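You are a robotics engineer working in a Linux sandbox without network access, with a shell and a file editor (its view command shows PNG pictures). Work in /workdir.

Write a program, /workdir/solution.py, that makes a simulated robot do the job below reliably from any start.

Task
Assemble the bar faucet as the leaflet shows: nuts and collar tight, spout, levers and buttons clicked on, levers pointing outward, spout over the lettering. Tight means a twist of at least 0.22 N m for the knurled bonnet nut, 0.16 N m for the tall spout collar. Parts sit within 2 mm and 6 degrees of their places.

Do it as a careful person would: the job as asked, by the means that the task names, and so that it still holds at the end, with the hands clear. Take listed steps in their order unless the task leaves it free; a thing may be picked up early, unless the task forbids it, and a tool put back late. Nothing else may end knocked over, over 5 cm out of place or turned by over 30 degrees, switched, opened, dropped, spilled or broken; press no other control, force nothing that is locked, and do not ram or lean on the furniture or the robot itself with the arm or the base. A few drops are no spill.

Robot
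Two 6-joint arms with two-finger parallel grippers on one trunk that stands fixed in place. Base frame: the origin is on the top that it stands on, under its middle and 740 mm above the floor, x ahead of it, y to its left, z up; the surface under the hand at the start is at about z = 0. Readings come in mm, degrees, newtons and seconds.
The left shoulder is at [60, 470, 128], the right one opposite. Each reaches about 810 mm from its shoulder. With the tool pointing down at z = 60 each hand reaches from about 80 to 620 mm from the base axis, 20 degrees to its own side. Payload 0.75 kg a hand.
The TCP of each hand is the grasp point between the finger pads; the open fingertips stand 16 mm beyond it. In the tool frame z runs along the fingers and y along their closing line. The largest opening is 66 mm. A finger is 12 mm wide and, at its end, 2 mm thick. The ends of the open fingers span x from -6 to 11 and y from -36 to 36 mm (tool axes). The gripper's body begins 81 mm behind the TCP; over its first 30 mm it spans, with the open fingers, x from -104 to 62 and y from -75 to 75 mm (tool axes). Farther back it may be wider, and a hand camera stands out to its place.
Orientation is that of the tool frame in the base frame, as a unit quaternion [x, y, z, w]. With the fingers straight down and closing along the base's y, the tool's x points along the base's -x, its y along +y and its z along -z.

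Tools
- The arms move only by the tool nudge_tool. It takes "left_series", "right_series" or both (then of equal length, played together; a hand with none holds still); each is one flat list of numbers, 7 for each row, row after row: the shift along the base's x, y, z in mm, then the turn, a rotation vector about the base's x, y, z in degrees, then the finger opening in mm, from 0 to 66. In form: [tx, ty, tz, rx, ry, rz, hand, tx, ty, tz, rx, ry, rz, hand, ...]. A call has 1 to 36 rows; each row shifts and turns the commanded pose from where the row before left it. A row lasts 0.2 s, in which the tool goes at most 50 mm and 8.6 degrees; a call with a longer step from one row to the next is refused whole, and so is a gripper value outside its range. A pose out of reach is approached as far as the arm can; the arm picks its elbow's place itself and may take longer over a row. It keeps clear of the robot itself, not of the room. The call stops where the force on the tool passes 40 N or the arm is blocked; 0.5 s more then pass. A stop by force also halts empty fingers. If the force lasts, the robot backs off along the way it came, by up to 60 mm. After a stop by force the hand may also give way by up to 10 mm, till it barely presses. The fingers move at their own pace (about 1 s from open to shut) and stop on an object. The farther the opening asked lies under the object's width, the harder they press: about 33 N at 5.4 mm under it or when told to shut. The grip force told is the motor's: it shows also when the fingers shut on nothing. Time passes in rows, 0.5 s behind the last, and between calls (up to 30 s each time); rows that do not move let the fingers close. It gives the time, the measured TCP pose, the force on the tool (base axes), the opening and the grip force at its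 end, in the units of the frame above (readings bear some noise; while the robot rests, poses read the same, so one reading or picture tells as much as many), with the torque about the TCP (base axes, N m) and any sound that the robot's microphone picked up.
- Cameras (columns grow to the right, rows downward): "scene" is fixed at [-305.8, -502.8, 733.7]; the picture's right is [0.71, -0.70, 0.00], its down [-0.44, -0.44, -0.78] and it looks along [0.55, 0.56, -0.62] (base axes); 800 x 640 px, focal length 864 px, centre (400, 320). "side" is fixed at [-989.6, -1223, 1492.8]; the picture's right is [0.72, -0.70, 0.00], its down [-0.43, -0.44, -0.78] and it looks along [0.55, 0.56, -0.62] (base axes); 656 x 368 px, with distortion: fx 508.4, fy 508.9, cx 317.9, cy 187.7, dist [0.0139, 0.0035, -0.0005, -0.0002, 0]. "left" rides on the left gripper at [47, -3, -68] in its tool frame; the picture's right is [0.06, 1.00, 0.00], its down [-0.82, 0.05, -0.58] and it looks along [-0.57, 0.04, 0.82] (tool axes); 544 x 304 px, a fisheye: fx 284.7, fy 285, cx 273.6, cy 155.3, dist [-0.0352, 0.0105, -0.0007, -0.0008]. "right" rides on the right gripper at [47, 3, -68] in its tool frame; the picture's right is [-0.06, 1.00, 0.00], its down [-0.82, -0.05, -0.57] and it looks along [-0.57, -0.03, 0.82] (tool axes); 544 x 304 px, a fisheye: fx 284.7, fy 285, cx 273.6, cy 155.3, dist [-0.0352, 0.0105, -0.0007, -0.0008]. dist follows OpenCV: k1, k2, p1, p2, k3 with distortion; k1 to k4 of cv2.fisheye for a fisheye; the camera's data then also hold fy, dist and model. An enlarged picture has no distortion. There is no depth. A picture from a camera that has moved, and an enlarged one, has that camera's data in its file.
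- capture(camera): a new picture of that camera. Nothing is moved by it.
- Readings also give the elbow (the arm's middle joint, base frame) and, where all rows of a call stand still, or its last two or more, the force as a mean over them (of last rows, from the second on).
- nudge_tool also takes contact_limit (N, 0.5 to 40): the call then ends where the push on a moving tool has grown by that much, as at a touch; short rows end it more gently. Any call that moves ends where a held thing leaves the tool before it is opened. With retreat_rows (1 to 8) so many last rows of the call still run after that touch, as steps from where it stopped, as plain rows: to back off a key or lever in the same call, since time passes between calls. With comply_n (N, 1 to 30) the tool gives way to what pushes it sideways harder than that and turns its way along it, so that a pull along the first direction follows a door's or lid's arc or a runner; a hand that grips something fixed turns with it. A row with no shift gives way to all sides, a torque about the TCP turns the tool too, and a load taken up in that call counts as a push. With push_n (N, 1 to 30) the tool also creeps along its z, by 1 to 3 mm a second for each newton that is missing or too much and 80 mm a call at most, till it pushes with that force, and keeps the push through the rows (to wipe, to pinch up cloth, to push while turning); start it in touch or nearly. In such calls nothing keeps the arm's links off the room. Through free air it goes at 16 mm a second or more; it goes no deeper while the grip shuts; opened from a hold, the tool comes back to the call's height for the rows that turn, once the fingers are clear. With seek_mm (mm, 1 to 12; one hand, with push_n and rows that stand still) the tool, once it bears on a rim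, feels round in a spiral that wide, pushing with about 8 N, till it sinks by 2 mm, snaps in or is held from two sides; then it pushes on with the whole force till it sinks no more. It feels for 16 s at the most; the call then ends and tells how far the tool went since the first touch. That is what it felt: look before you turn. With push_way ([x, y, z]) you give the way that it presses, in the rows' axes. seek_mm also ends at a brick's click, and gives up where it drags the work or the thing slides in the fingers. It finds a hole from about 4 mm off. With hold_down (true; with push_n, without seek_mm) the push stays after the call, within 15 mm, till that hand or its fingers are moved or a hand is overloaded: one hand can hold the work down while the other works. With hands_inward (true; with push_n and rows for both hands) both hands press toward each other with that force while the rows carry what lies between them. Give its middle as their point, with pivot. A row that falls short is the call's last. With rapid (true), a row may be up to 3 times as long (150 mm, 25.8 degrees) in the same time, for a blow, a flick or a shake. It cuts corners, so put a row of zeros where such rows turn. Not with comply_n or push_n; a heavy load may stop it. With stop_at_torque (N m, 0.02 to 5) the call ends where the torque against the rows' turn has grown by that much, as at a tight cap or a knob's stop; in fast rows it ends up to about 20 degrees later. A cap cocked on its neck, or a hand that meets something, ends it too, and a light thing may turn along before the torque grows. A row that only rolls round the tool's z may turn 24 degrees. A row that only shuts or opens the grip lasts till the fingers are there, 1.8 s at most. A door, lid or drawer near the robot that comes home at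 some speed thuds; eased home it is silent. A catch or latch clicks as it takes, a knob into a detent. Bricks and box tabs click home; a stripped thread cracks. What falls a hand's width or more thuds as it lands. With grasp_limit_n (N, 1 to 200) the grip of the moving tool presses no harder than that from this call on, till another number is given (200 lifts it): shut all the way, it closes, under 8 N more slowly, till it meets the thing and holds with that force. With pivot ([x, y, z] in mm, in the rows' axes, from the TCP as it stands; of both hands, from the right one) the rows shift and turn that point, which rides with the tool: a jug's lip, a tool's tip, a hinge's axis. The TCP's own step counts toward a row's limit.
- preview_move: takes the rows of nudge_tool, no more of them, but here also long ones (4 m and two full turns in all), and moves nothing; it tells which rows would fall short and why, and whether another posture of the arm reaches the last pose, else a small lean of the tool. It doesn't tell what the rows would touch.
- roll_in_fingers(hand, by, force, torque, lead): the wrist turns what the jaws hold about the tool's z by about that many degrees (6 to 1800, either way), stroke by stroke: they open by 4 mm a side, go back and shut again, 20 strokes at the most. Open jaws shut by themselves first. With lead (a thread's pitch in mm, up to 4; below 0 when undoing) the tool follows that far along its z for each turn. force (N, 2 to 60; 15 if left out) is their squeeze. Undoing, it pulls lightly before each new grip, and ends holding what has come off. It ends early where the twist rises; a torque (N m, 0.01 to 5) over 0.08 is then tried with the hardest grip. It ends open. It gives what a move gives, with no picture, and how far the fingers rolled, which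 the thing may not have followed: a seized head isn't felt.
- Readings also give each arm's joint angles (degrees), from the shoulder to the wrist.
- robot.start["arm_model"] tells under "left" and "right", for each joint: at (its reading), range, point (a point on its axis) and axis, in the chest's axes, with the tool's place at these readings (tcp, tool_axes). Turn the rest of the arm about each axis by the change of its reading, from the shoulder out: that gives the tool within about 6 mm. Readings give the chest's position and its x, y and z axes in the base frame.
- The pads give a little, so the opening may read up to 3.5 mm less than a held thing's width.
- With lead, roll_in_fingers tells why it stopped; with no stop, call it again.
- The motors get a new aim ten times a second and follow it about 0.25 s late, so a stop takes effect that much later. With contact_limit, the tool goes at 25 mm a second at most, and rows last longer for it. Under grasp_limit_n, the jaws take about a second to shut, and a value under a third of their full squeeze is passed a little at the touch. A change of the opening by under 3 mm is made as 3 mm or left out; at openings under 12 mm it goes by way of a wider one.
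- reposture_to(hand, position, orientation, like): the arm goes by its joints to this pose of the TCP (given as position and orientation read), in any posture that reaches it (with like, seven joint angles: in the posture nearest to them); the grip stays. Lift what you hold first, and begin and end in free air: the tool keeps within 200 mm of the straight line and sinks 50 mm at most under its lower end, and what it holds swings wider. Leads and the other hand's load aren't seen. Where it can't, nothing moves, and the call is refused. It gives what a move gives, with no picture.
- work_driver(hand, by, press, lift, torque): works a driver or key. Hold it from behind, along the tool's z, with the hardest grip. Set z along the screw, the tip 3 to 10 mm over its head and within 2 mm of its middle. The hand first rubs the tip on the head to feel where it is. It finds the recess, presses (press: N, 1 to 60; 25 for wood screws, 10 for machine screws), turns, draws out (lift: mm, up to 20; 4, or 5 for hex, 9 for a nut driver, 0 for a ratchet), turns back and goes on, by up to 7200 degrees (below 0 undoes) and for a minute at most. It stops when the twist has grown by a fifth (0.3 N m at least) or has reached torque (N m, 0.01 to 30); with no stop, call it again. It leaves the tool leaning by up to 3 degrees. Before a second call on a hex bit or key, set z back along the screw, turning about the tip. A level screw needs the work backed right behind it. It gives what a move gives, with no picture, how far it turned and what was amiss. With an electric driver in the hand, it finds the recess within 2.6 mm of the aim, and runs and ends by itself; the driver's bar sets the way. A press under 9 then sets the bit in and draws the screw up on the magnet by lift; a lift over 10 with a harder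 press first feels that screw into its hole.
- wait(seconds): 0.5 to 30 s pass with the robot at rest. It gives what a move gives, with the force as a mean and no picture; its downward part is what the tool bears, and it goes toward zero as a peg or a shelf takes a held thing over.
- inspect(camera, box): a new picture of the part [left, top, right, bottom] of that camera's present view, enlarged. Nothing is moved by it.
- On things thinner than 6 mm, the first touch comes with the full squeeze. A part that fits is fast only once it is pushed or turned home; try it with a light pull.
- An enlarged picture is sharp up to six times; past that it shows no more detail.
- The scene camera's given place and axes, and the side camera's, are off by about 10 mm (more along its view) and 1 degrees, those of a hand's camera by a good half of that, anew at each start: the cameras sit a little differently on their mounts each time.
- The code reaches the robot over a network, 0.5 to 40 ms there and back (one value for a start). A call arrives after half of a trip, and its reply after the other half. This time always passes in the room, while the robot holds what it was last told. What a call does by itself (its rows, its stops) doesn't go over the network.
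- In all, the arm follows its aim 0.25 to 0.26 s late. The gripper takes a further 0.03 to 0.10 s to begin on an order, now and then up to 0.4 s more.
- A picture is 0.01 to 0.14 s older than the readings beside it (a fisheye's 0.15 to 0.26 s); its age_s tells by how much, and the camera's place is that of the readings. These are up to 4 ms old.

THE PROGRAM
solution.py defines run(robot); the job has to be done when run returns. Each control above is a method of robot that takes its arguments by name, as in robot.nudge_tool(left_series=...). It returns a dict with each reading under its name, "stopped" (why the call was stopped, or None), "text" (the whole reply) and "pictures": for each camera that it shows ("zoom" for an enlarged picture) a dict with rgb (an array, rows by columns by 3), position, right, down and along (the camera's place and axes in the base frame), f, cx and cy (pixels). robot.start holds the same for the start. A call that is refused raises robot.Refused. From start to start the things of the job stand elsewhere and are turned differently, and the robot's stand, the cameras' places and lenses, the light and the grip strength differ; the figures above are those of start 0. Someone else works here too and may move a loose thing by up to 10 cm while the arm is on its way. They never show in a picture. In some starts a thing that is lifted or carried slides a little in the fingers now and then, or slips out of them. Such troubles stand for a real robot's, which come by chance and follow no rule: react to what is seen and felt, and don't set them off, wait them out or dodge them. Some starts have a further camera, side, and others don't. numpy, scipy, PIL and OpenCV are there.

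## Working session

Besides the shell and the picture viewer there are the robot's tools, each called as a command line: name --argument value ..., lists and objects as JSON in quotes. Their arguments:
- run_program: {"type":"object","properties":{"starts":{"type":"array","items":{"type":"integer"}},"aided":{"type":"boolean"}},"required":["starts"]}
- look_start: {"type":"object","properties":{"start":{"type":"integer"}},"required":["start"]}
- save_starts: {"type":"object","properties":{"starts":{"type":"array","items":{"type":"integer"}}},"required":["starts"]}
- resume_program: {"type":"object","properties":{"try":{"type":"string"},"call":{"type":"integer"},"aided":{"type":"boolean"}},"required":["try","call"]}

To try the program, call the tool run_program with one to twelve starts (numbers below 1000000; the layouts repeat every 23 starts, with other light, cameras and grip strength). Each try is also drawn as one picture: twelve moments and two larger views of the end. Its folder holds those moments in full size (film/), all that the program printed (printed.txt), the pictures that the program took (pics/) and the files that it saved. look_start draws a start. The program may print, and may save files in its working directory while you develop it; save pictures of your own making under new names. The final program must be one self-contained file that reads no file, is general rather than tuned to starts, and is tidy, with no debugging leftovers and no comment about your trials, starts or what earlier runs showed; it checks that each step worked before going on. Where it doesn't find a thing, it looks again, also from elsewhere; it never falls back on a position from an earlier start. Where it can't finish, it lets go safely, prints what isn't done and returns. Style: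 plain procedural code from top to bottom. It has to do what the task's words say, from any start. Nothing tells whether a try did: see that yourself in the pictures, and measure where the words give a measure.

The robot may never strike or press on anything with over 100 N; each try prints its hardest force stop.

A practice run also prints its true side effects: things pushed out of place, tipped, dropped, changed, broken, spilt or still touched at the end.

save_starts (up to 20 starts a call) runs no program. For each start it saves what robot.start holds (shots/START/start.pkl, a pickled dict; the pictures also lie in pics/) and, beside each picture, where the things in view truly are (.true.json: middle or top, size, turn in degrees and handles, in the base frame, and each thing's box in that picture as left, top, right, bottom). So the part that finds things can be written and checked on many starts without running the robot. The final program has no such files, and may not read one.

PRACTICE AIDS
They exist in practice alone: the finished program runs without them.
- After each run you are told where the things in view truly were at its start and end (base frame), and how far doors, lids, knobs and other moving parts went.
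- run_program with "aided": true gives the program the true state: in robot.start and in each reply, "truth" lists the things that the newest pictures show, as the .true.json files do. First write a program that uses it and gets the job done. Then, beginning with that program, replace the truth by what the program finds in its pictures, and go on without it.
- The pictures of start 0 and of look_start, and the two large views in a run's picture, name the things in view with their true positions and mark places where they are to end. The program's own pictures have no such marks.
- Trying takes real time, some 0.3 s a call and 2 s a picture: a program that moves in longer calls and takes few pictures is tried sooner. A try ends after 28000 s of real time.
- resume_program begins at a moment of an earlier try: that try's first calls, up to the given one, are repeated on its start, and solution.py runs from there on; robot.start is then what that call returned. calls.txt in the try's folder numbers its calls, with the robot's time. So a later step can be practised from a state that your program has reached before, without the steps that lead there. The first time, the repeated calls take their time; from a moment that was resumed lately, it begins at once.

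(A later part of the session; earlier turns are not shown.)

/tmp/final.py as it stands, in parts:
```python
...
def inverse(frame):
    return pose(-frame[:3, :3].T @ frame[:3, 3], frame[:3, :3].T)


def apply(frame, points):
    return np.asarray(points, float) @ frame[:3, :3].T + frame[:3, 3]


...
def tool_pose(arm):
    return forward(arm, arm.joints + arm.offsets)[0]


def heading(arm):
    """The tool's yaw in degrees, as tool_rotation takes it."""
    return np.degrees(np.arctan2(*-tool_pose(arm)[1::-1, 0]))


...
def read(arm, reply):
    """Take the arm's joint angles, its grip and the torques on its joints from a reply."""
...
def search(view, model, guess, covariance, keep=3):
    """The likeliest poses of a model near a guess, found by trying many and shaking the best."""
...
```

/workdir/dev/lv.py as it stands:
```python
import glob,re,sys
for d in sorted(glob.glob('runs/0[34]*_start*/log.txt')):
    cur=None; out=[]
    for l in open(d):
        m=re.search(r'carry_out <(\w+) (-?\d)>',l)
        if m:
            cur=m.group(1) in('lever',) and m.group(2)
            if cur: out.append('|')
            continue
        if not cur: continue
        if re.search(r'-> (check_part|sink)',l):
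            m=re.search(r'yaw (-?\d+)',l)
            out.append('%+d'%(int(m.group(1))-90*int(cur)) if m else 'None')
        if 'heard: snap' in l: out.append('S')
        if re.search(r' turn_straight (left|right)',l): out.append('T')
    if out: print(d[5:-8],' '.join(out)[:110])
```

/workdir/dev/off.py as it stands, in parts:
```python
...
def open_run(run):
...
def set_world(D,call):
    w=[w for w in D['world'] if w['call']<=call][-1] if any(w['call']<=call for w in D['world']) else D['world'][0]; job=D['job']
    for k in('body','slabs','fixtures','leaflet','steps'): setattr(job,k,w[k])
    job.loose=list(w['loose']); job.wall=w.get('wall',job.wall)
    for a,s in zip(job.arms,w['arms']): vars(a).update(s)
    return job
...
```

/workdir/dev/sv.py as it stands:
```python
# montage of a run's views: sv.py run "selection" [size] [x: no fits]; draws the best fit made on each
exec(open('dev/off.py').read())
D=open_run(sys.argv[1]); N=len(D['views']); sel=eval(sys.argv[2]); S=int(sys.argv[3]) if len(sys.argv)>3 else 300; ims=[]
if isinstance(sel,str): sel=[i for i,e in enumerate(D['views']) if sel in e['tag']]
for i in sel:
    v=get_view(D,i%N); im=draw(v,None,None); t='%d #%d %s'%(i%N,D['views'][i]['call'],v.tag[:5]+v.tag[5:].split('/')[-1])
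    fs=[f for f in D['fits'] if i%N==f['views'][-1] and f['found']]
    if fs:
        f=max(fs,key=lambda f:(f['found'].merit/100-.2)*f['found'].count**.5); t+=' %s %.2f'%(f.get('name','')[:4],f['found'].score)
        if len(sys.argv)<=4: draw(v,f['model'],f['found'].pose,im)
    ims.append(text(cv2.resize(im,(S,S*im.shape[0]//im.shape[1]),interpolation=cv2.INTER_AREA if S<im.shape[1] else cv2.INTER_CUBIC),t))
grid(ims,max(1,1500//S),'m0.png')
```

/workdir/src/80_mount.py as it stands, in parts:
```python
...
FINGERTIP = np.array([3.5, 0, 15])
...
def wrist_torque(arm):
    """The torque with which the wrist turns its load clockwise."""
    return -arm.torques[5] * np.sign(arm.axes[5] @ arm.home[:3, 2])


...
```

```bash
cd /workdir && sed -i 's/carry_out <(\\w+) (-?\\d)>/carry_out +<(\\w+) (-?\\d)>/; s/-> (check_part|sink)/-> +(check_part|sink)/; s/ turn_straight (left|right)/ turn_straight +(left|right)/' dev/lv.py && python dev/lv.py
```

```text
030_start5 | | +0 +0 S +0 | +0 +0 S +0
030_start7 | +0 +0 S +0 | +0 -1 S -1
032_start2 | +0 +0 S +1 | | +0 +1 S -1
032_start3 | +0 +3 S +3 | +0 -1 S -1
035_start1 | +0 +0 S +0 | | +0 -1 S +0
035_start3 | | | +0 +0 S +0 | | +0 +1 S +0
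035_start4 | +0 +0 S +0 | +0 +0 S -1
035_start6 | +0 +1 S +0 | +0 -1 S -2
037_start10 | +0 +0 S -1 | +0 +1 S +0
037_start11 | +0 +0 +0 S +1 | +0 -1 S +0
037_start23 | +0 +1 S +1 | +0 +0 S -1
037_start24 | +0 +0 S +0 | +0 +0 S +0
037_start26 | +0 +0 S +1 | +0 +1 S +0
037_start27 | +0 +0 S +0 | +0 +0 S -1
037_start28 | +0 +0 S +0 | +0 -2 S -2
037_start29 | +0 +1 S +1 | +0 +0 S -1
037_start30 | +0 +1 S +2 | +0 +0 S +0
037_start8 | +0 +0 S +1 | +0 +0 S -1
037_start9 | +0 +0 S +1 | +0 +0 S +0
038_start25 | +0 +1 S +1 | +0 +0 S +0
038_start50 | +0 +1 S +0 | +0 +0 S -1
039_start12 | +0 +0 S +1 | +0 +0 S -1
039_start13 | +0 +0 S +0 | +0 +0 S -1
039_start14 | +0 +0 S +0 | +0 -1 S -1
039_start15 | +0 +1 S +1 | +0 +0 S -1
039_start16 | +0 +0 S +0 | +0 +0 S +0
039_start17 | +0 -2 S -1 | | +0 +0 S +0
039_start18 | +0 +1 S +1 | +0 +1 S +1
039_start19 | +0 +1 S +1 | +0 -1 S -1
039_start20 | +0 +0 S +1 | +0 -1 S -1
039_start21 | +0 +1 S +0 | +0 -1 S +0
039_start22 | +0 +0 S +1 | | +0 +0 S -1
040_start31 | +0 +0 S +0 | +0 -1 S -1
040_start32 | +0 +1 S +0 | +0 +0 S -1
040_start33 | +0 +0 S +0 | +0 +0 S -1
040_start34 | +0 +0 S +0 | +0 +0 S +0
040_start36 | +0 +0 S +1 | +0 +1 S -1
040_start40 | +0 +1 S +1 | +0 -1 S -1
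040_start42 | +0 +1 S +1 | +0 +0 S +0
040_start45 | +0 +0 S +0 | | | | | | | | | +0 +0 S +0
040_start48 | +0 +0 S +0 | +0 +0 S +0
040_start59 | +0 +1 S +1 | +0 +0 S -1
040_start65 | +0 +1 S +1 | +0 +0 S +0
040_start68 | +0 +0 S +1 | +0 +0 S +0
041_start100 | | +0 +0 S +0 | +0 +0 S -1
041_start101 | +0 +1 S +1 | +0 +1 S -1
041_start102 | +0 +0 S +1 | +0 +0 S -1
041_start103 | | +0 +1 S +0 | +0 +0 S +0
041_start104 | +0 +0 S +1 | +0 +0 S -1
041_start106 | +0 +0 S +0 | +0 +0 S +0
041_start107 | | +0 -1 S +0 | +0 +0 S -1
041_start108 | +0 +1 S +1 | +0 -1 S -1
041_start109 | +0 +0 S +1 | +0 +0 S +0
041_start110 | | +0 +0 S +1 | +0 +8 T -1 S -1
041_start111 | +0 +1 S +1 | +0 +0 S +0
044_start234 | +0 -1 S -1 | +0 +3 S +2
044_start242 | +0 -1 S -1 | +0 +0 S -1
044_start243 | +0 +0 S +0 | +0 +0 S -1
044_start245 | +0 +0 S +0 | +0 +0 S -1
044_start248 | +0 +0 S -1 | +0 +2 S +1
045_start300 | +0 +1 S +1 | +0 -3 S -2
045_start302 | +0 -1 S -1 | +0 +0 S -1
045_start303 | +0 +0 S +1 | +0 +1 S -8 T -8 T -7 T -8 T -8 T | -8 T -8 T -7 T -8 T -7 T | -9 T -8 T -7 T -8 T -8 T | -9 T -
045_start304 | +0 +0 S +0 | +0 +0 S +0
045_start305 | +0 +0 S +0 | +0 +0 S -1
045_start306 | +0 +0 S +0 | +0 -1 S -2
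045_start307 | +0 +0 S +1 | +0 +0 S -1
045_start308 | +0 -3 S -3 | +0 -1 S +0
045_start309 | +0 -1 S +0 | +0 +1 S +1
045_start310 | | | | | | | | | | | |
045_start317 | +0 +0 +0 S +0 | +0 +1 S +1
```

```bash
cd /workdir && cat > dev/z1.py <<'E'
exec(open('dev/off.py').read())
D=open_run('045_start303'); job=set_world(D,830); arm=job.arms[1]
for m in D['move']:
    if 828<=m['call']<=858 or 1134<=m['call']<=1141:
        read(arm,m['reply']); T=inverse(job.body)@tool_pose(arm)
        print(m['call'],m['tag'][-28:].ljust(28),apply(T,FINGERTIP),'hd %.1f'%heading(arm),'w %.1f'%arm.width,'wt %.2f'%wrist_torque(arm),np.array(m['reply']['right_ft_force']),m['reply'].get('heard'),m['reply']['stopped'])
E
python dev/z1.py; python dev/sv.py 045_start303 "[293,296,300,370,374,395,405,-1]" 370 x
```

```text
828 leve-1:click_on/stand_over   [  0.66 -51.04  46.07] hd 60.1 w 0.0 wt 0.04 [11.9 20.1  3.6] None None
829 leve-1:click_on/stand_over   [  1.62 -52.29  40.77] hd 59.8 w 0.0 wt -0.01 [11.9 19.8  2.6] None None
830 leve-1:click_on/stand_over   [  0.29 -51.72  40.47] hd 59.8 w 0.0 wt 0.04 [ 8.8 12.5  1.1] None None
831 leve-1:click_on/stand_over   [  0.75 -50.71  40.39] hd 60.1 w 0.0 wt -0.06 [12.7 18.9  5.5] None None
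832 leve-1:click_on/stand_over   [  0.68 -50.66  40.41] hd 60.1 w 0.0 wt 0.04 [13.8 20.3  6.1] None None
833 leve-1:click_on/stand_over   [  0.68 -50.85  40.41] hd 59.9 w 0.0 wt -0.00 [11.5 19.7  7.7] None None
834 leve-1:click_on/stand_over   [  0.73 -50.92  40.42] hd 59.9 w 0.0 wt -0.02 [10.8 19.7  6.9] None None
835 leve-1:click_on/stand_over   [  0.68 -51.04  40.44] hd 59.9 w 0.0 wt -0.04 [11.8 20.8  8.3] None None
836 leve-1:click_on/stand_over   [  0.15 -53.43  40.35] hd 60.0 w 0.0 wt -0.04 [-10.1 -16.1   0.1] None None
837 leve-1:click_on/press_home   [  0.26 -53.59  40.14] hd 60.1 w 0.0 wt -0.03 [ 4.2  7.2 24. ] None None
838 leve-1:click_on/press_home   [  0.24 -53.61  40.23] hd 60.1 w 0.0 wt -0.03 [-4.3 -6.9 13.8] None None
839 leve-1:click_on/press_home   [  0.02 -53.52  39.13] hd 60.1 w 0.0 wt -0.03 [ 5.2  8.3 26.5] snap None
840 leve-1:click_on/press_home   [  0.33 -54.04  40.52] hd 60.1 w 0.0 wt 0.02 [ -5.2 -10.3  -6.6] None None
841 leve-1:carry_out/click_on    [  1.06 -51.61 102.14] hd 60.1 w 0.0 wt 0.02 [ -8.3 -13.6  -4.4] None None
842 leve-1:carry_out/click_on    [  1.19 -51.98 102.42] hd 60.1 w 66.0 wt 0.04 [-5.1 -9.8 -2.4] None None
845 leve-1:take_again/take_hold  [ -0.87 -51.47  64.35] hd 60.9 w 48.0 wt -0.03 [13.7 21.5  4.1] None None
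847 leve-1:take_again/take_hold  [ -1.27 -51.75  51.85] hd 60.9 w 48.0 wt -0.05 [12.9 21.7  3.3] None None
848 leve-1:take_again/take_hold  [  0.48 -52.66  44.36] hd 60.5 w 48.0 wt 0.05 [11.3 22.   3.2] None None
849 leve-1:take_again/take_hold  [ -0.4  -51.54  43.05] hd 60.6 w 48.0 wt 0.01 [12.1 19.6  2.3] None None
851 leve-1:take_again/take_hold  [  1.34 -53.17  31.21] hd 60.2 w 48.0 wt 0.00 [0.4 1.1 4.4] None None
852 leve-1:take_again/take_hold  [  0.9  -51.26  28.04] hd 60.2 w 48.0 wt 0.04 [3.1 3.7 6. ] None None
853 leve-1:take_again/take_hold  [  0.88 -50.89  26.84] hd 60.2 w 26.9 wt 0.03 [ -6.8 -11.6   0.7] None None
854 ve-1:carry_out/turn_straight [  0.75 -50.86  26.85] hd 67.7 w 26.7 wt -0.31 [ 4.8  6.5 -7.2] None None
855 ve-1:carry_out/turn_straight [  0.5  -50.79  26.94] hd 68.7 w 26.8 wt -0.41 [ 5.5  7.2 -5.8] None None
856 eve-1:turn_straight/leave_on [  0.27 -50.61  27.24] hd 69.9 w 39.8 wt -0.01 [ 4.7  5.3 -4.3] None None
857 eve-1:turn_straight/leave_on [ -1.64 -52.48  82.72] hd 70.1 w 39.8 wt 0.05 [-11.  -18.6  -6.6] None None
1134 leve-1:take_again/take_hold  [ -0.59 -52.91  27.98] hd -59.7 w 48.1 wt 0.04 [-0.9  0.3  4.6] None None
1135 leve-1:take_again/take_hold  [  0.1  -53.33  25.98] hd -59.8 w 48.1 wt -0.04 [-0.8 -0.6  4.4] None None
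1136 leve-1:take_again/take_hold  [  0.37 -53.13  25.19] hd -59.4 w 26.9 wt -0.01 [ -6.2 -10.8   0.3] None None
1137 ve-1:carry_out/turn_straight [ -0.2  -52.55  24.98] hd -52.8 w 26.8 wt -0.34 [13.  17.3 -0.8] None None
1138 ve-1:carry_out/turn_straight [ -0.35 -52.21  24.99] hd -51.3 w 26.8 wt -0.36 [10.6 17.1 -0.4] None None
1139 eve-1:turn_straight/leave_on [ -1.44 -51.38  25.59] hd -49.6 w 39.8 wt -0.05 [11.8 18.6  1.1] None None
1140 eve-1:turn_straight/leave_on [ -2.33 -52.24  85.07] hd -49.6 w 39.8 wt -0.00 [ -8.5 -14.7  -6.2] None None
```

View /workdir/m0.png

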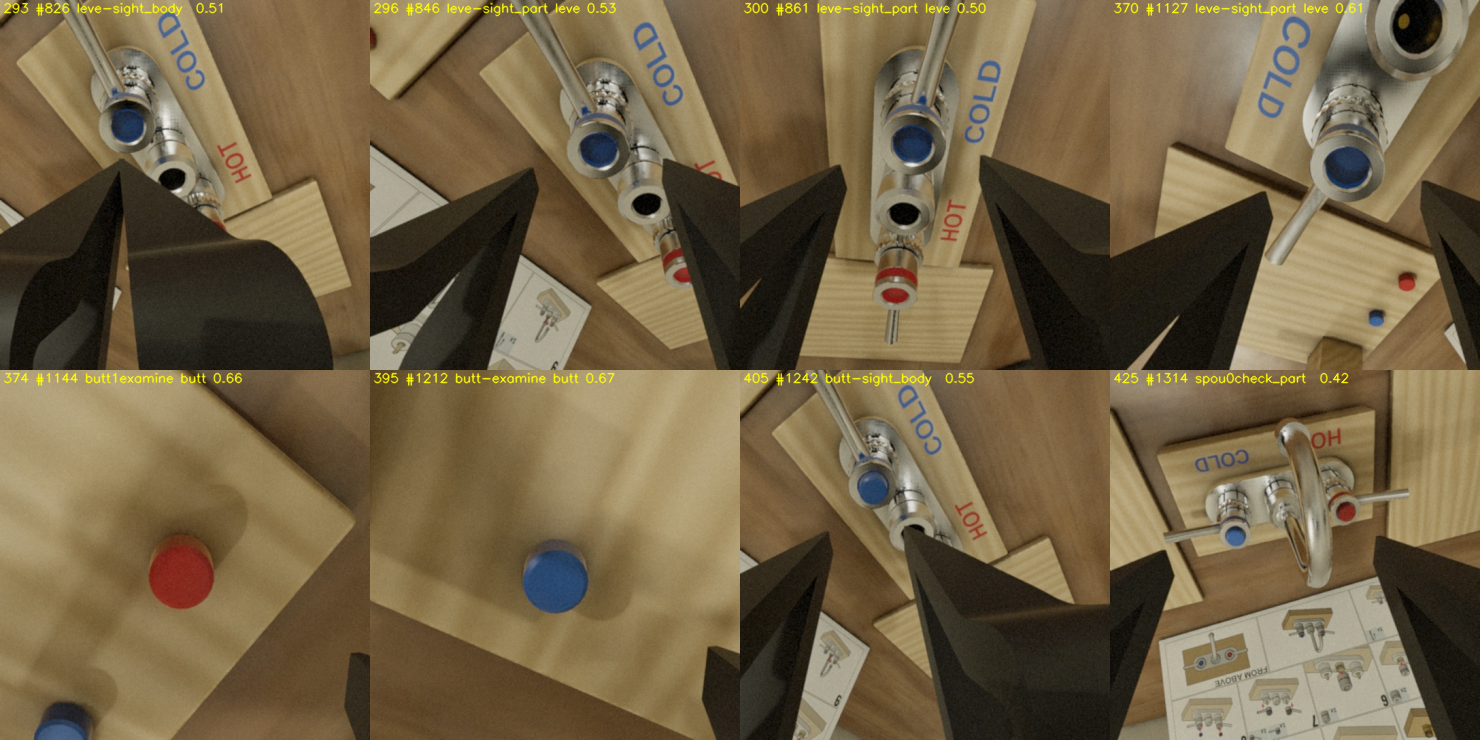

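```bash
cd /workdir && ./lg 045_start301 310 323 150; ./lg 045_start301 430 477 150 | grep -v -E "fit |sight_body|sight_held"; grep -l "heard: pop" runs/*/log.txt; grep -h -B1 -E "heard:.*pop" runs/*/log.txt | sed -e 's/  */ /g' | cut -c1-140 | head; grep -n "^FINGER" -A3 src/*.py
```

```text
#311 v162 fit seal 0.62 n54 moved [-0.1 0.2 0.3 0.1 0. 0. ]
#311 v162 -> sight_held True [4.3 -0.1 15.6] z [-2.5 0. -9.7]
#314 v162 -> bring_over [0.3 -50.7 3.2] tilt 0 yaw 120
#314 v162 INJECT aim ('seal', -1) [-1.6 2.2 0. ]
#319 v162 -> sink True [0.3 -51.4 3.8] tilt 1 yaw 120 w 16.8 tq [0.3 2.1 -0.3 -0.1 -0.3 -0. ]
#321 v162 check <seal -1> left
#322 v163 fit asm 0.71 n154 moved [-0. 0.3 -0. 0.2 -0. 0.1]
#322 v163 -> sight_body [275.9 -40.7 72.3] tilt 0 yaw -0
#323 v164 -> check_seal [0. -50.8 -21. ] tilt 0 yaw 120
#323 v164 carry_out <cartridge 1>
#323 v164 -> plan_for plan left cost 14 slant 0 place False cpu 4.0
#323 v164 examine left ( cartridge [277.1 254.2 32.9] tilt 0 yaw -0 m3.0)
#434 v202 -> bring_over [0.7 -50.1 28.9] tilt 0 yaw -60
#434 v202 INJECT aim ('cartridge', -1) [1.2 0.8 0. ]
#443 v202 -> sink False [1.2 -48.6 13.7] tilt 1 yaw -60 w 10.8 tq [-0.1 -6. -4.2 0.1 0.5 -0. ]
#453 v206 -> bring_over [-0.1 -51.5 26.7] tilt 2 yaw -60
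#457 v206 -> sink False [1.3 -48.7 14.3] tilt 1 yaw -60 w 10.8 tq [-0.2 -5.4 -2.1 -0.1 -0.4 -0. ]
#470 v210 -> bring_over [-0.1 -51.3 20.6] tilt 0 yaw -60
#474 v210 -> sink False [1.2 -49.1 14.1] tilt 1 yaw -60 w 10.8 tq [0.8 -4.8 -2.1 0. 0.1 -0. ]
#476 v211 recover <cartridge -1>
#476 v211 free_hand left
#476 v211 free_hand right
#477 v211 regain_body left
runs/035_start3/log.txt
runs/037_start11/log.txt
runs/041_start109/log.txt
runs/041_start111/log.txt
runs/045_start307/log.txt
#1097 v419 turn_straight right <spout 0>
#1098 v419 !! heard: pop
--
#980 v359 -> press_home True tip [ 1.4 2.4 42.5] cpu 0.0
#982 v359 !! heard: pop
--
#1729 v846 fit spout 0.46 n151 moved [ 0.2 0.7 0.4 0.4 -0.1 -0.1]
#1733 v846 !! heard: pop
--
#1236 v503 !! heard: snap
src/30_vision.py:7:FINGER = np.array([[15, -1.6, 8.6, -0.1, 1.2], [-25, -16.4, 16.4, 4, 19.5], [-36, -21, 25, 5, 21], [-62, -33, 25, 5, 21]])
src/30_vision.py-8-
src/30_vision.py-9-
src/30_vision.py-10-def make_view(arm, picture):
--
src/80_mount.py:8:FINGERTIP = np.array([3.5, 0, 15])
src/80_mount.py-9-NUT_PINCH = np.array([0.5, 0, 12])
src/80_mount.py-10-
src/80_mount.py-11-
```

```bash
cd /workdir && ./lg 045_start309 830 904 150 | grep -v -E "fit asm|sight_body"
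```

```text
#831 v293 fit button 0.84 n19 moved [0. -0.3 -1.2 -0.3 0.1 -0. ]
#831 v293 -> sight_held True [2. -0. 14.5] z [0. -0. -10.]
#834 v295 fit button 0.83 n19 moved [-0.1 0.1 0.3 0.6 0.5 0. ]
#834 v295 -> sight_held True [2.2 -0. 14.2] z [-0.1 -0. -10. ]
#837 v296 fit button 0.88 n19 moved [-0. 0.1 0.1 0.3 0.1 -0. ]
#837 v296 -> sight_held True [2.3 -0. 14.1] z [-0.2 -0. -10. ]
#839 v296 -> bring_over [0.1 51.4 48.4] tilt 1 yaw 45
#839 v296 INJECT aim ('button', 1) [-0.8 2.3 0. ]
#843 v296 -> sink True [0. 49.8 46.5] tilt 1 yaw 45 w 14.6 tq [0.7 -2. -2.9 -0. 0.3 0. ]
#845 v296 check <button 1> left
#847 v298 -> check_part [-1. 51.4 45.9] tilt 27 yaw 46
#847 v298 click_on <button 1>
#847 v298 stand_over <button 1> [3.5 0. 15. ] 51 0
#866 v299 -> press_home False tip [-5. 49.9 51.9]
#868 v299 check <button 1> left
#870 v301 -> check_part [-0.2 50.9 43.5] tilt 0 yaw 45
#870 v301 click_on <button 1>
#870 v301 stand_over <button 1> [3.5 0. 15. ] 51 0
#880 v302 !! stopped in row 3 (left hand): the force on the tool passed its limit at 40 N (the readings are from after the stop)
#881 v302 !! stopped in row 5 (left hand): the force on the tool passed its limit at 40 N (the readings are from after the stop)
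#882 v302 -> press_home False tip [0. 53. 50.]
#884 v302 check <button 1> left
#886 v304 -> check_part [-0.2 50.9 43.1] tilt 0 yaw 45
#886 v304 click_on <button 1>
#886 v304 stand_over <button 1> [3.5 0. 15. ] 51 0
#896 v305 !! stopped in row 3 (left hand): the force on the tool passed its limit at 40 N (the readings are from after the stop)
#897 v305 !! stopped in row 5 (left hand): the force on the tool passed its limit at 40 N (the readings are from after the stop)
#898 v305 !! stopped in row 5 (left hand): the force on the tool passed its limit at 40 N (the readings are from after the stop)
#899 v305 -> press_home False tip [0.1 51.9 50.3]
#901 v305 check <button 1> left
#903 v307 -> check_part [-0.2 50.9 42.9] tilt 0 yaw 45
#903 v307 click_on <button 1>
#903 v307 TROUBLE the button does not click @ carry_out/click_on
#903 v307 recover <button 1>
#903 v307 free_hand left
#904 v307 free_hand right
#904 v307 regain_body left
```

```bash
cd /workdir && python dev/sv.py 045_start309 "[296,297,298,300,303,306]" 370 x && cp m0.png m1.png && python dev/sv.py 045_start301 "[139,141,151,161,163,201]" 370 x && python -c "
import cv2,numpy as np
a,b=cv2.imread('m1.png'),cv2.imread('m0.png'); cv2.imwrite('m0.png',np.vstack([a,b]))"
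```

```text
(no output)
```

View /workdir/m0.png

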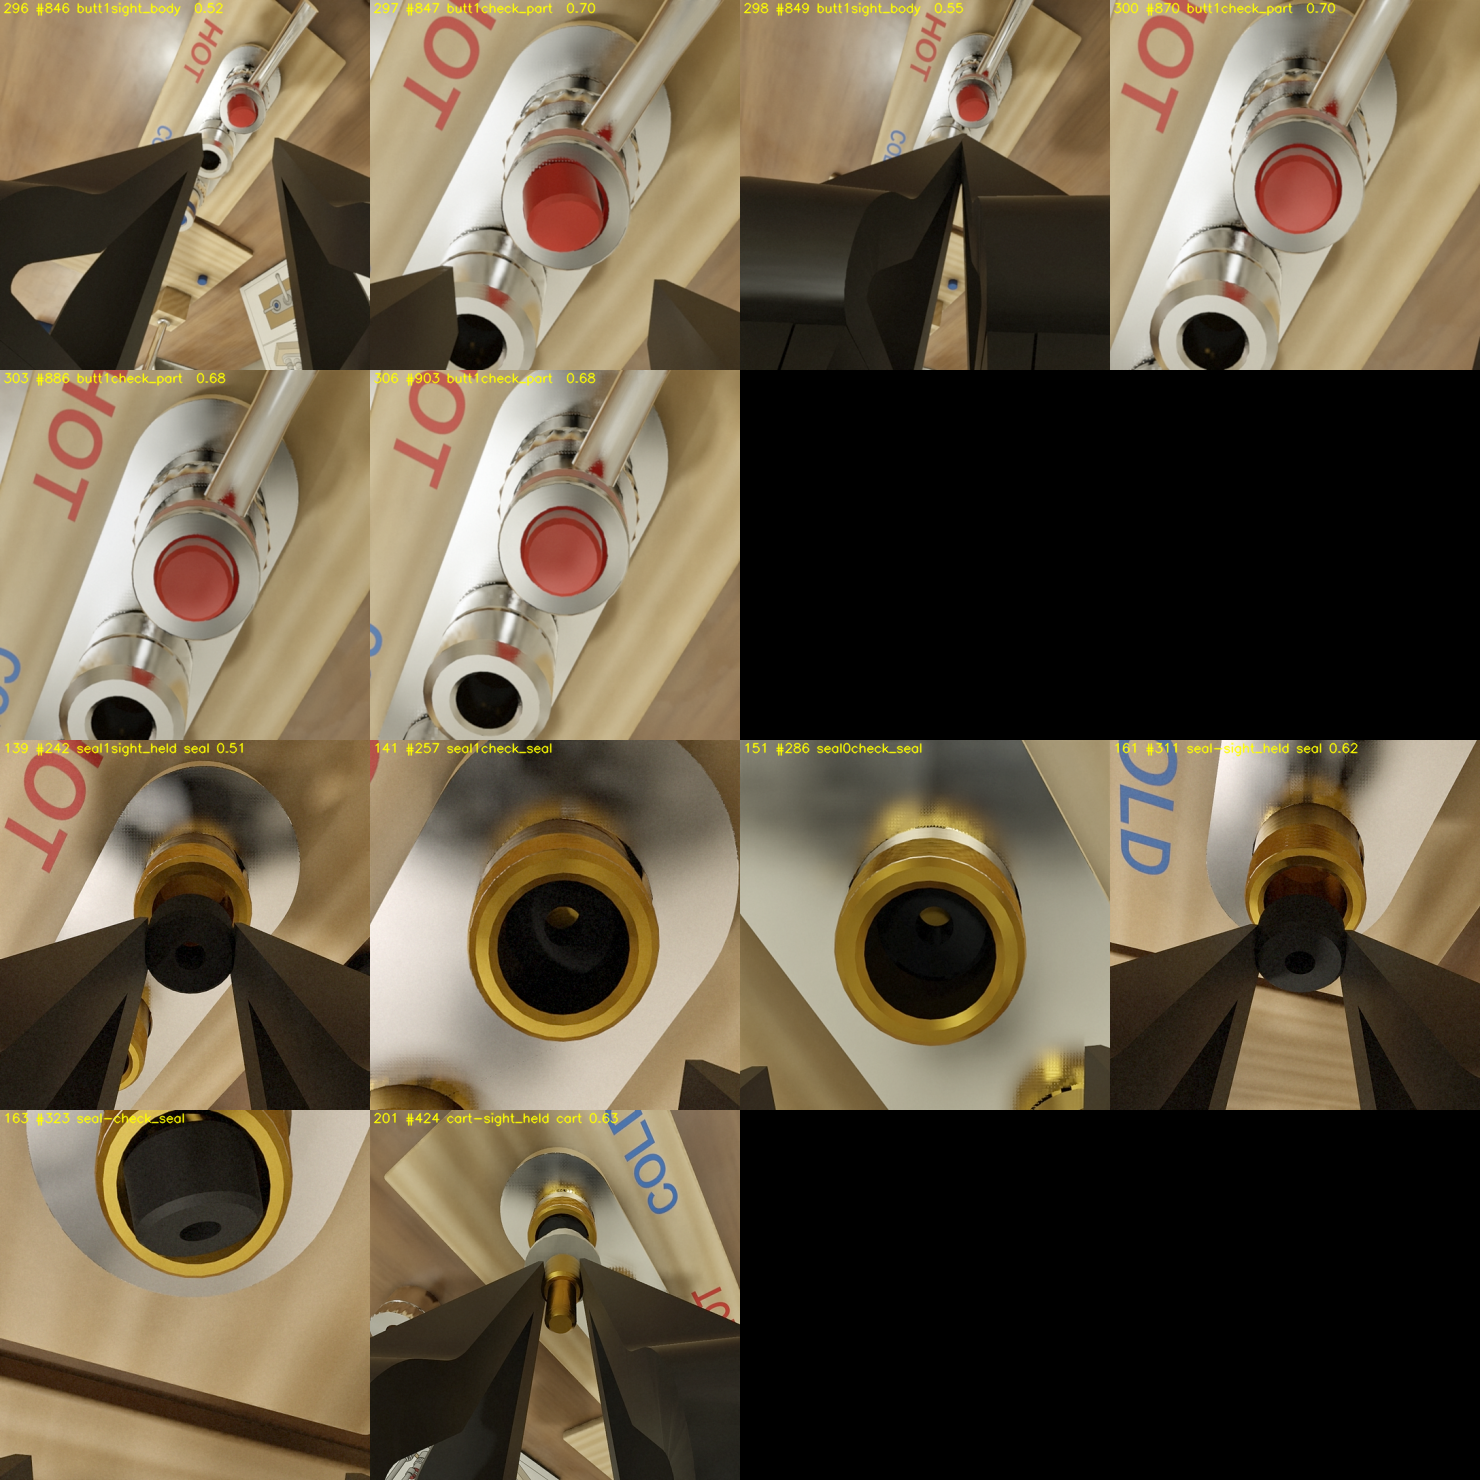

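```bash
cd /workdir && grep -n "def look" -A22 src/30_vision.py; ./lg 045_start309 790 830 150 | grep -v -E "fit |sight_body"; cat > dev/z1.py <<'E'
exec(open('dev/off.py').read())
D=open_run('045_start309'); job=set_world(D,850); arm=job.arms[0]
for m in D['move']:
    if 839<=m['call']<=882:
        read(arm,m['reply']); T=inverse(job.body)@tool_pose(arm)
        print(m['call'],m['tag'][-22:].ljust(22),apply(T,FINGERTIP),'w %.1f'%arm.width,np.array(m['reply']['left_ft_force']),m['reply'].get('heard'),m['reply']['stopped'] and 'STOP')
E
python dev/z1.py
```

```text
24:def look(arm, place=None, radius=None):
25-    """A picture from the hand's camera: all of it, or enlarged around a place."""
26-    robot = arm.job.robot
27-    if place is None:
28-        return make_view(arm, robot.capture(camera=arm.side)["pictures"][arm.side])
29-    point = apply(inverse(tool_pose(arm) @ arm.mount), place)
30-    half = np.clip(arm.lens.focal[0] * radius / np.linalg.norm(point), 45, arm.lens.size[1] / 2 - 1)
31-    middle = np.clip(to_pixels(arm.lens, point), half, arm.lens.size - half)
32-    box = [int(value) for value in (*(middle - half), *(middle + half))]
33-    return make_view(arm, robot.inspect(camera=arm.side, box=box)["pictures"]["zoom"])
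34-
35-
36-def to_pixels(view, points):
37-    """Pixels of points given in the camera's axes."""
38-    if view.fisheye is None:
39-        return points[..., :2] / np.maximum(points[..., 2:], 1e-3) * view.focal + view.centre
40-    sideways = np.maximum(np.hypot(points[..., :1], points[..., 1:2]), 1e-6)
41-    angle = np.arctan2(sideways, points[..., 2:])
42-    bent = angle * np.polyval([*view.fisheye[::-1], 1], angle * angle)
43-    return points[..., :2] / sideways * bent * view.focal + view.centre
44-
45-
46-def project(view, points):
#790 v278 -> check_part [-0.1 -51.2 30.5] tilt 0 yaw -89
#790 v278 carry_out <button 1>
#790 v278 -> plan_for plan right cost -1 slant 0 place [170. 15. 4.7] tilt 0 yaw 30 cpu 4.2
#790 v278 examine right (red button [429.5 -166.7 14.5] tilt 0 yaw 0 m2.3)
#792 v279 -> identify at [429.5 -166.7] (red button [429.2 -167.3 15.2] tilt 0 yaw 0 m2.6) cpu 1.2
#796 v283 -> examine (red button [429.2 -167.3 15.2] tilt 0 yaw 0 m2.6) cpu 5.4
#796 v283 -> plan_for plan right cost -1 slant 0 place [170. 15. 4.7] tilt 0 yaw 30 cpu 2.6
#796 v283 take_hold right (red button [429.2 -167.3 15.2] tilt 0 yaw 0 m2.6) grip [2.3 2.3 15.5] sl0 open 36
#805 v285 -> take_hold w 14.6 tq [0. -3.4 -3. 0.1 0.6 0. ]
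#807 v286 -> sight_held True [2.7 0.1 15.8] z [0. -0. -10.]
#807 v286 set_down right [170. 15. 4.7] tilt 0 yaw 30
#809 v287 -> sight_held True [2.8 0.1 15.7] z [0.1 -0.1 -10. ]
#815 v287 -> plan_for plan left cost 14 slant 0 place False cpu 3.5
#815 v287 examine left (red button [171.8 15.1 4.7] tilt 0 yaw 30 m2.6)
#818 v288 -> identify at [171.8 15.1] (red button [171.7 14.6 5.2] tilt 0 yaw 30 m2.3)
#820 v290 -> examine (red button [171.7 14.6 5.2] tilt 0 yaw 30 m2.3) cpu 2.2
#820 v290 -> plan_for plan left cost 14 slant 0 place False cpu 2.4
#820 v290 take_hold left (red button [171.7 14.6 5.2] tilt 0 yaw 30 m2.3) grip [-0.9 -3.2 15.5] sl0 open 36
#829 v292 -> take_hold w 14.6 tq [-0.3 -2. -2.3 0.1 0.3 0. ]
839 :bring_over/bring_over [-0.7  52.25 47.79] w 14.6 [ 0.  -0.8  3.4] None None
840 butt1:carry_out/put_on [-2.11 54.14 47.76] w 14.6 [-0.4  2.1  0.8] None None
841 butt1:carry_out/put_on [-2.14 54.03 47.66] w 14.6 [-1.2  2.6  2.7] None None
842 butt1:carry_out/put_on [-1.92 53.81 47.56] w 14.6 [-4.1  7.8 -0.6] None None
843 butt1:put_on/sink      [-1.24 53.03 45.89] w 14.6 [ 3.8 -9.5  9.2] None None
844 butt1:put_on/leave_on  [-0.8  54.17 44.75] w 27.5 [ 2.2 -3.4  6. ] None None
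845 butt1:put_on/leave_on  [ -1.02  54.96 102.46] w 27.5 [-7.8 14.9 -7.5] None None
848 t1:click_on/stand_over [-1.15 50.76 98.41] w 0.0 [ 0.8 -0.3  4.2] None None
850 t1:click_on/stand_over [-1.48 51.51 68.51] w 0.0 [ 2.3 -3.7  6.1] None None
851 t1:click_on/stand_over [ 1.86 49.96 59.37] w 0.0 [ 1.3 -3.3  6. ] None None
852 t1:click_on/stand_over [ 1.12 51.7  54.34] w 0.0 [ 6.8 -9.5 13.9] None None
853 t1:click_on/stand_over [ 1.88 50.78 54.45] w 0.0 [ 1.6  0.8 13.8] None None
854 t1:click_on/stand_over [ 3.14 47.64 55.56] w 0.0 [ 5.1 -3.2  8.7] None None
855 t1:click_on/stand_over [ 0.8  50.91 54.38] w 0.0 [ 5.1 -3.1  9.4] None None
856 t1:click_on/stand_over [ 0.61 51.03 54.28] w 0.0 [-1.3  7.4  8.7] None None
857 t1:click_on/stand_over [ 0.61 51.03 54.28] w 0.0 [2.9 1.  8.9] None None
858 t1:click_on/stand_over [ 0.6  51.02 54.19] w 0.0 [ 1.5  4.7 12.6] None None
859 t1:click_on/stand_over [ 0.61 51.13 54.19] w 0.0 [3.7 2.2 7.9] None None
860 t1:click_on/press_home [ 0.45 51.27 54.12] w 0.0 [ 8.3 -7.8 21. ] None None
861 t1:click_on/press_home [-0.07 51.14 53.94] w 0.0 [ 5.9 -3.9 21.6] None None
862 t1:click_on/press_home [-1.37 52.31 49.69] w 0.0 [ 7.9 -8.2 27.1] None None
863 t1:click_on/press_home [-1.45 52.4  49.69] w 0.0 [ 5.5 -3.6 28. ] None None
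864 t1:click_on/press_home [-1.45 52.4  49.69] w 0.0 [ 7.7 -8.8 33.1] None None
865 t1:click_on/press_home [-1.55 52.42 49.7 ] w 0.0 [ 8.  -9.  32.7] None None
866 t1:click_on/press_home [-4.89 49.77 51.56] w 0.0 [-1.3  2.6 -4.3] None None
867 tt1:carry_out/click_on [ -7.56  47.9  114.73] w 0.0 [-10.5  17.7  -8.6] None None
868 tt1:carry_out/click_on [ -8.07  49.23 114.01] w 65.7 [-3.3  7.9 -4.5] None None
871 t1:click_on/stand_over [ 3.1  48.72 92.22] w 30.4 [ 1.7 -5.5  6.5] None None
873 t1:click_on/stand_over [-1.44 52.59 64.23] w 0.0 [ 3.1 -5.7  4.6] None None
874 t1:click_on/stand_over [ 0.82 49.99 58.32] w 0.0 [ 0.1 -2.1  6. ] None None
875 t1:click_on/stand_over [ 0.08 51.24 51.18] w 0.0 [ 4.  -4.3  6.2] None None
876 t1:click_on/press_home [ 0.11 51.45 49.78] w 0.0 [ 6.3 -9.7 20.1] None None
877 t1:click_on/press_home [ 0.12 51.55 49.77] w 0.0 [ 5.8 -8.4 22.3] None None
878 t1:click_on/press_home [ 0.15 51.6  49.8 ] w 0.0 [  7.6 -10.9  28.2] None None
879 t1:click_on/press_home [ 0.16 51.7  49.8 ] w 0.0 [  8.  -11.4  33.4] None None
880 t1:click_on/press_home [ 0.17 51.8  49.8 ] w 0.0 [-3.6  6.2 -4. ] None STOP
881 t1:click_on/press_home [-0.01 52.32 49.94] w 0.0 [-4.8  9.  -5.5] None STOP
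882 t1:click_on/press_home [ 0.06 52.99 49.71] w 0.0 [ 1.9 -1.1 -0.6] None None
```

```bash
cd /workdir && cat > dev/sk.py <<'E'
import glob,re,sys,collections
out=collections.defaultdict(list)
for d in sorted(glob.glob('runs/0[34]*_start*/log.txt')):
    if int(d[5:8])<int(sys.argv[1]): continue
    cur=None; inj=False; pend=None
    for l in open(d):
        m=re.search(r'carry_out +<(\w+) (-?\d)>',l)
        if m: cur=m.group(1)
        if 'INJECT aim' in l: inj=True
        m=re.search(r'-> +sink +(\w+) +\[ *(\S+) +(\S+) +([^\]\s]+) *\]',l)
        if m: out[cur,inj].append((float(m.group(4)),m.group(1)[0],d[5:8]+'_'+d[14:-8])); inj=False
for k in sorted(out):
    v=sorted(out[k]); print(k,len(v),'min %.1f med %.1f p90 %.1f'%(v[0][0],v[len(v)//2][0],v[int(len(v)*.9)][0]),'top:',' '.join('%.1f%s(%s)'%x for x in v[-7:]))
E
python dev/sk.py 39
```

```text
('button', False) 85 min 43.4 med 46.0 p90 46.6 top: 46.8T(039_18) 46.9T(041_102) 47.0T(041_104) 47.5T(040_40) 47.6F(040_65) 47.9F(040_65) 47.9F(040_65)
('button', True) 19 min 45.1 med 46.5 p90 48.3 top: 47.4T(045_303) 47.7F(045_306) 47.9F(045_300) 47.9F(045_308) 48.2F(045_300) 48.3F(045_305) 48.7F(045_307)
('cartridge', False) 133 min 5.9 med 8.3 p90 14.1 top: 14.3F(045_301) 14.3F(045_301) 14.3F(045_301) 14.3F(045_301) 14.4F(045_301) 20.1F(045_317) 20.7F(045_301)
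('cartridge', True) 10 min 6.0 med 21.3 p90 21.9 top: 8.7T(045_307) 13.7F(045_301) 21.3F(045_308) 21.5F(045_306) 21.6F(045_317) 21.9F(045_301) 21.9F(045_302)
('collar', False) 53 min 7.4 med 9.0 p90 23.3 top: 23.1F(040_31) 23.3F(040_31) 23.5F(040_34) 23.6F(040_31) 23.7F(040_34) 23.7F(040_34) 23.8F(044_234)
('collar', True) 4 min 8.9 med 9.7 p90 9.8 top: 8.9T(045_304) 9.4T(045_310) 9.7T(045_307) 9.8T(045_303)
('cover', False) 47 min -28.7 med -27.8 p90 -27.1 top: -27.2T(040_34) -27.2T(041_110) -27.1T(045_317) -27.0T(040_36) -27.0T(040_48) -27.0T(041_104) -24.3T(039_22)
('cover', True) 4 min -28.3 med -27.9 p90 -27.0 top: -28.3T(045_300) -28.1T(045_303) -27.9T(045_309) -27.0T(045_306)
('lever', False) 89 min 29.9 med 30.9 p90 31.4 top: 31.4T(040_40) 31.4T(040_45) 31.4T(045_307) 31.5T(039_16) 31.5T(041_101) 31.6T(040_65) 32.6T(039_21)
('lever', True) 10 min 30.3 med 31.3 p90 44.3 top: 31.2T(045_308) 31.3T(045_305) 31.3T(045_306) 31.4T(045_309) 31.5T(045_308) 33.6T(045_302) 44.3F(045_317)
('nut', False) 94 min 0.9 med 2.6 p90 3.2 top: 3.2T(040_68) 3.3T(039_15) 3.4T(039_16) 3.4T(039_22) 3.4T(040_40) 3.4T(044_245) 13.4F(039_12)
('nut', True) 10 min 1.9 med 3.3 p90 17.7 top: 3.0T(045_308) 3.2T(045_302) 3.3T(045_309) 3.5T(045_307) 7.7F(045_303) 11.1F(045_317) 17.7F(045_305)
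('seal', False) 137 min -1.3 med 2.0 p90 3.2 top: 4.1T(039_13) 4.4T(039_21) 4.4T(044_243) 4.6T(041_107) 4.8T(040_33) 4.8T(041_110) 5.1T(040_48)
('seal', True) 16 min 0.9 med 2.7 p90 3.8 top: 2.8T(045_301) 2.8T(045_310) 3.0T(045_317) 3.4T(045_300) 3.5T(045_309) 3.8T(045_301) 4.0T(045_306)
('spout', False) 45 min 26.2 med 27.9 p90 28.6 top: 28.6T(040_45) 28.6T(041_106) 28.6T(041_108) 28.9T(041_107) 29.0T(044_245) 31.0T(045_306) 62.9F(040_65)
('spout', True) 4 min 27.4 med 66.0 p90 66.3 top: 27.4T(045_308) 64.0F(045_305) 66.0F(045_317) 66.3F(045_302)
```

```bash
cd /workdir && grep -n -E "TROUBLE" runs/045_start310/log.txt | sed -e 's/  */ /g' | cut -c1-150 | head -4; ./lg 045_start310 690 760 150 | grep -v -E "fit |sight_body" | head -40
```

```text
961:#719 v269 TROUBLE the lever slipped out of the fingers @ carry_out/put_on/bring_over/travel/follow/send
986:#734 v280 TROUBLE there is no room to grip the lever @ carry_out/fetch/lose
1030:#772 v308 TROUBLE there is no room to grip the lever @ carry_out/fetch/lose
1078:#814 v340 TROUBLE there is no room to grip the lever @ carry_out/fetch/lose
#690 v258 !! head pan, tilt: [0.1, 48.4]
#691 v258 !! head pan, tilt: [0.1, 48.4]
#692 v258 !! head pan, tilt: [0.1, 48.4]
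#693 v258 !! head pan, tilt: [0.1, 48.4]
#694 v258 !! head pan, tilt: [0.1, 48.4]
#694 v258 -> stroke True turned 1074
#695 v258 !! head pan, tilt: [0.1, 48.4]
#696 v258 !! head pan, tilt: [0.1, 48.4]
#697 v258 !! head pan, tilt: [0.1, 48.4]
#697 v258 check <collar 0> left
#699 v260 -> check_part [-0.3 -0. 4.2] tilt 1 yaw 0
#699 v260 carry_out <lever 1>
#699 v260 -> plan_for plan right cost 50 slant 15 place False
#699 v260 examine right (red lever [316. -223.4 25. ] tilt 0 yaw 89 m3.5)
#700 v260 !! head pan, tilt: [0.1, 48.4]
#701 v260 !! head pan, tilt: [0.1, 48.4]
#702 v261 -> identify at [316. -223.4] (red lever [315.1 -223.2 26.3] tilt 0 yaw 90 m4.2) cpu 1.0
#707 v266 -> examine (red lever [315.1 -223.2 26.3] tilt 0 yaw 90 m4.2) cpu 4.8
#707 v266 -> plan_for plan right cost 50 slant 15 place False
#707 v266 take_hold right (red lever [315.1 -223.2 26.3] tilt 0 yaw 90 m4.2) grip [0.1 -0. 12.4] sl15 open 48
#708 v266 !! head pan, tilt: [0.1, 48.4]
#710 v267 !! head pan, tilt: [0.1, 48.4]
#711 v267 !! head pan, tilt: [0.1, 48.4]
#712 v267 !! head pan, tilt: [0.1, 48.4]
#714 v268 !! head pan, tilt: [0.1, 48.4]
#715 v268 !! head pan, tilt: [0.1, 48.4]
#716 v268 !! head pan, tilt: [0.1, 48.4]
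#716 v268 -> take_hold w 26.8 tq [0.3 -0.8 -0.3 -0.1 -0.2 -0. ]
#717 v268 !! head pan, tilt: [0.1, 48.4]
#718 v269 -> sight_held True [3.1 0.2 11.1] z [-2.6 0.1 -9.7]
#719 v269 !! head pan, tilt: [0.1, 48.4] | stopped in row 7 (right hand): the held thing left the tool
#719 v269 recover <lever 1>
#719 v269 free_hand left
#719 v269 free_hand right
#720 v269 !! head pan, tilt: [0.1, 48.4]
#720 v269 regain_body right
#721 v269 !! head pan, tilt: [0.1, 48.4]
#723 v271 carry_out <lever 1>
#724 v271 !! head pan, tilt: [0.1, 48.4]
#726 v273 -> identify at [350. -280.] (red lever [340.9 -271.3 23.5] tilt 89 yaw 25 m2.4) cpu 1.1
```

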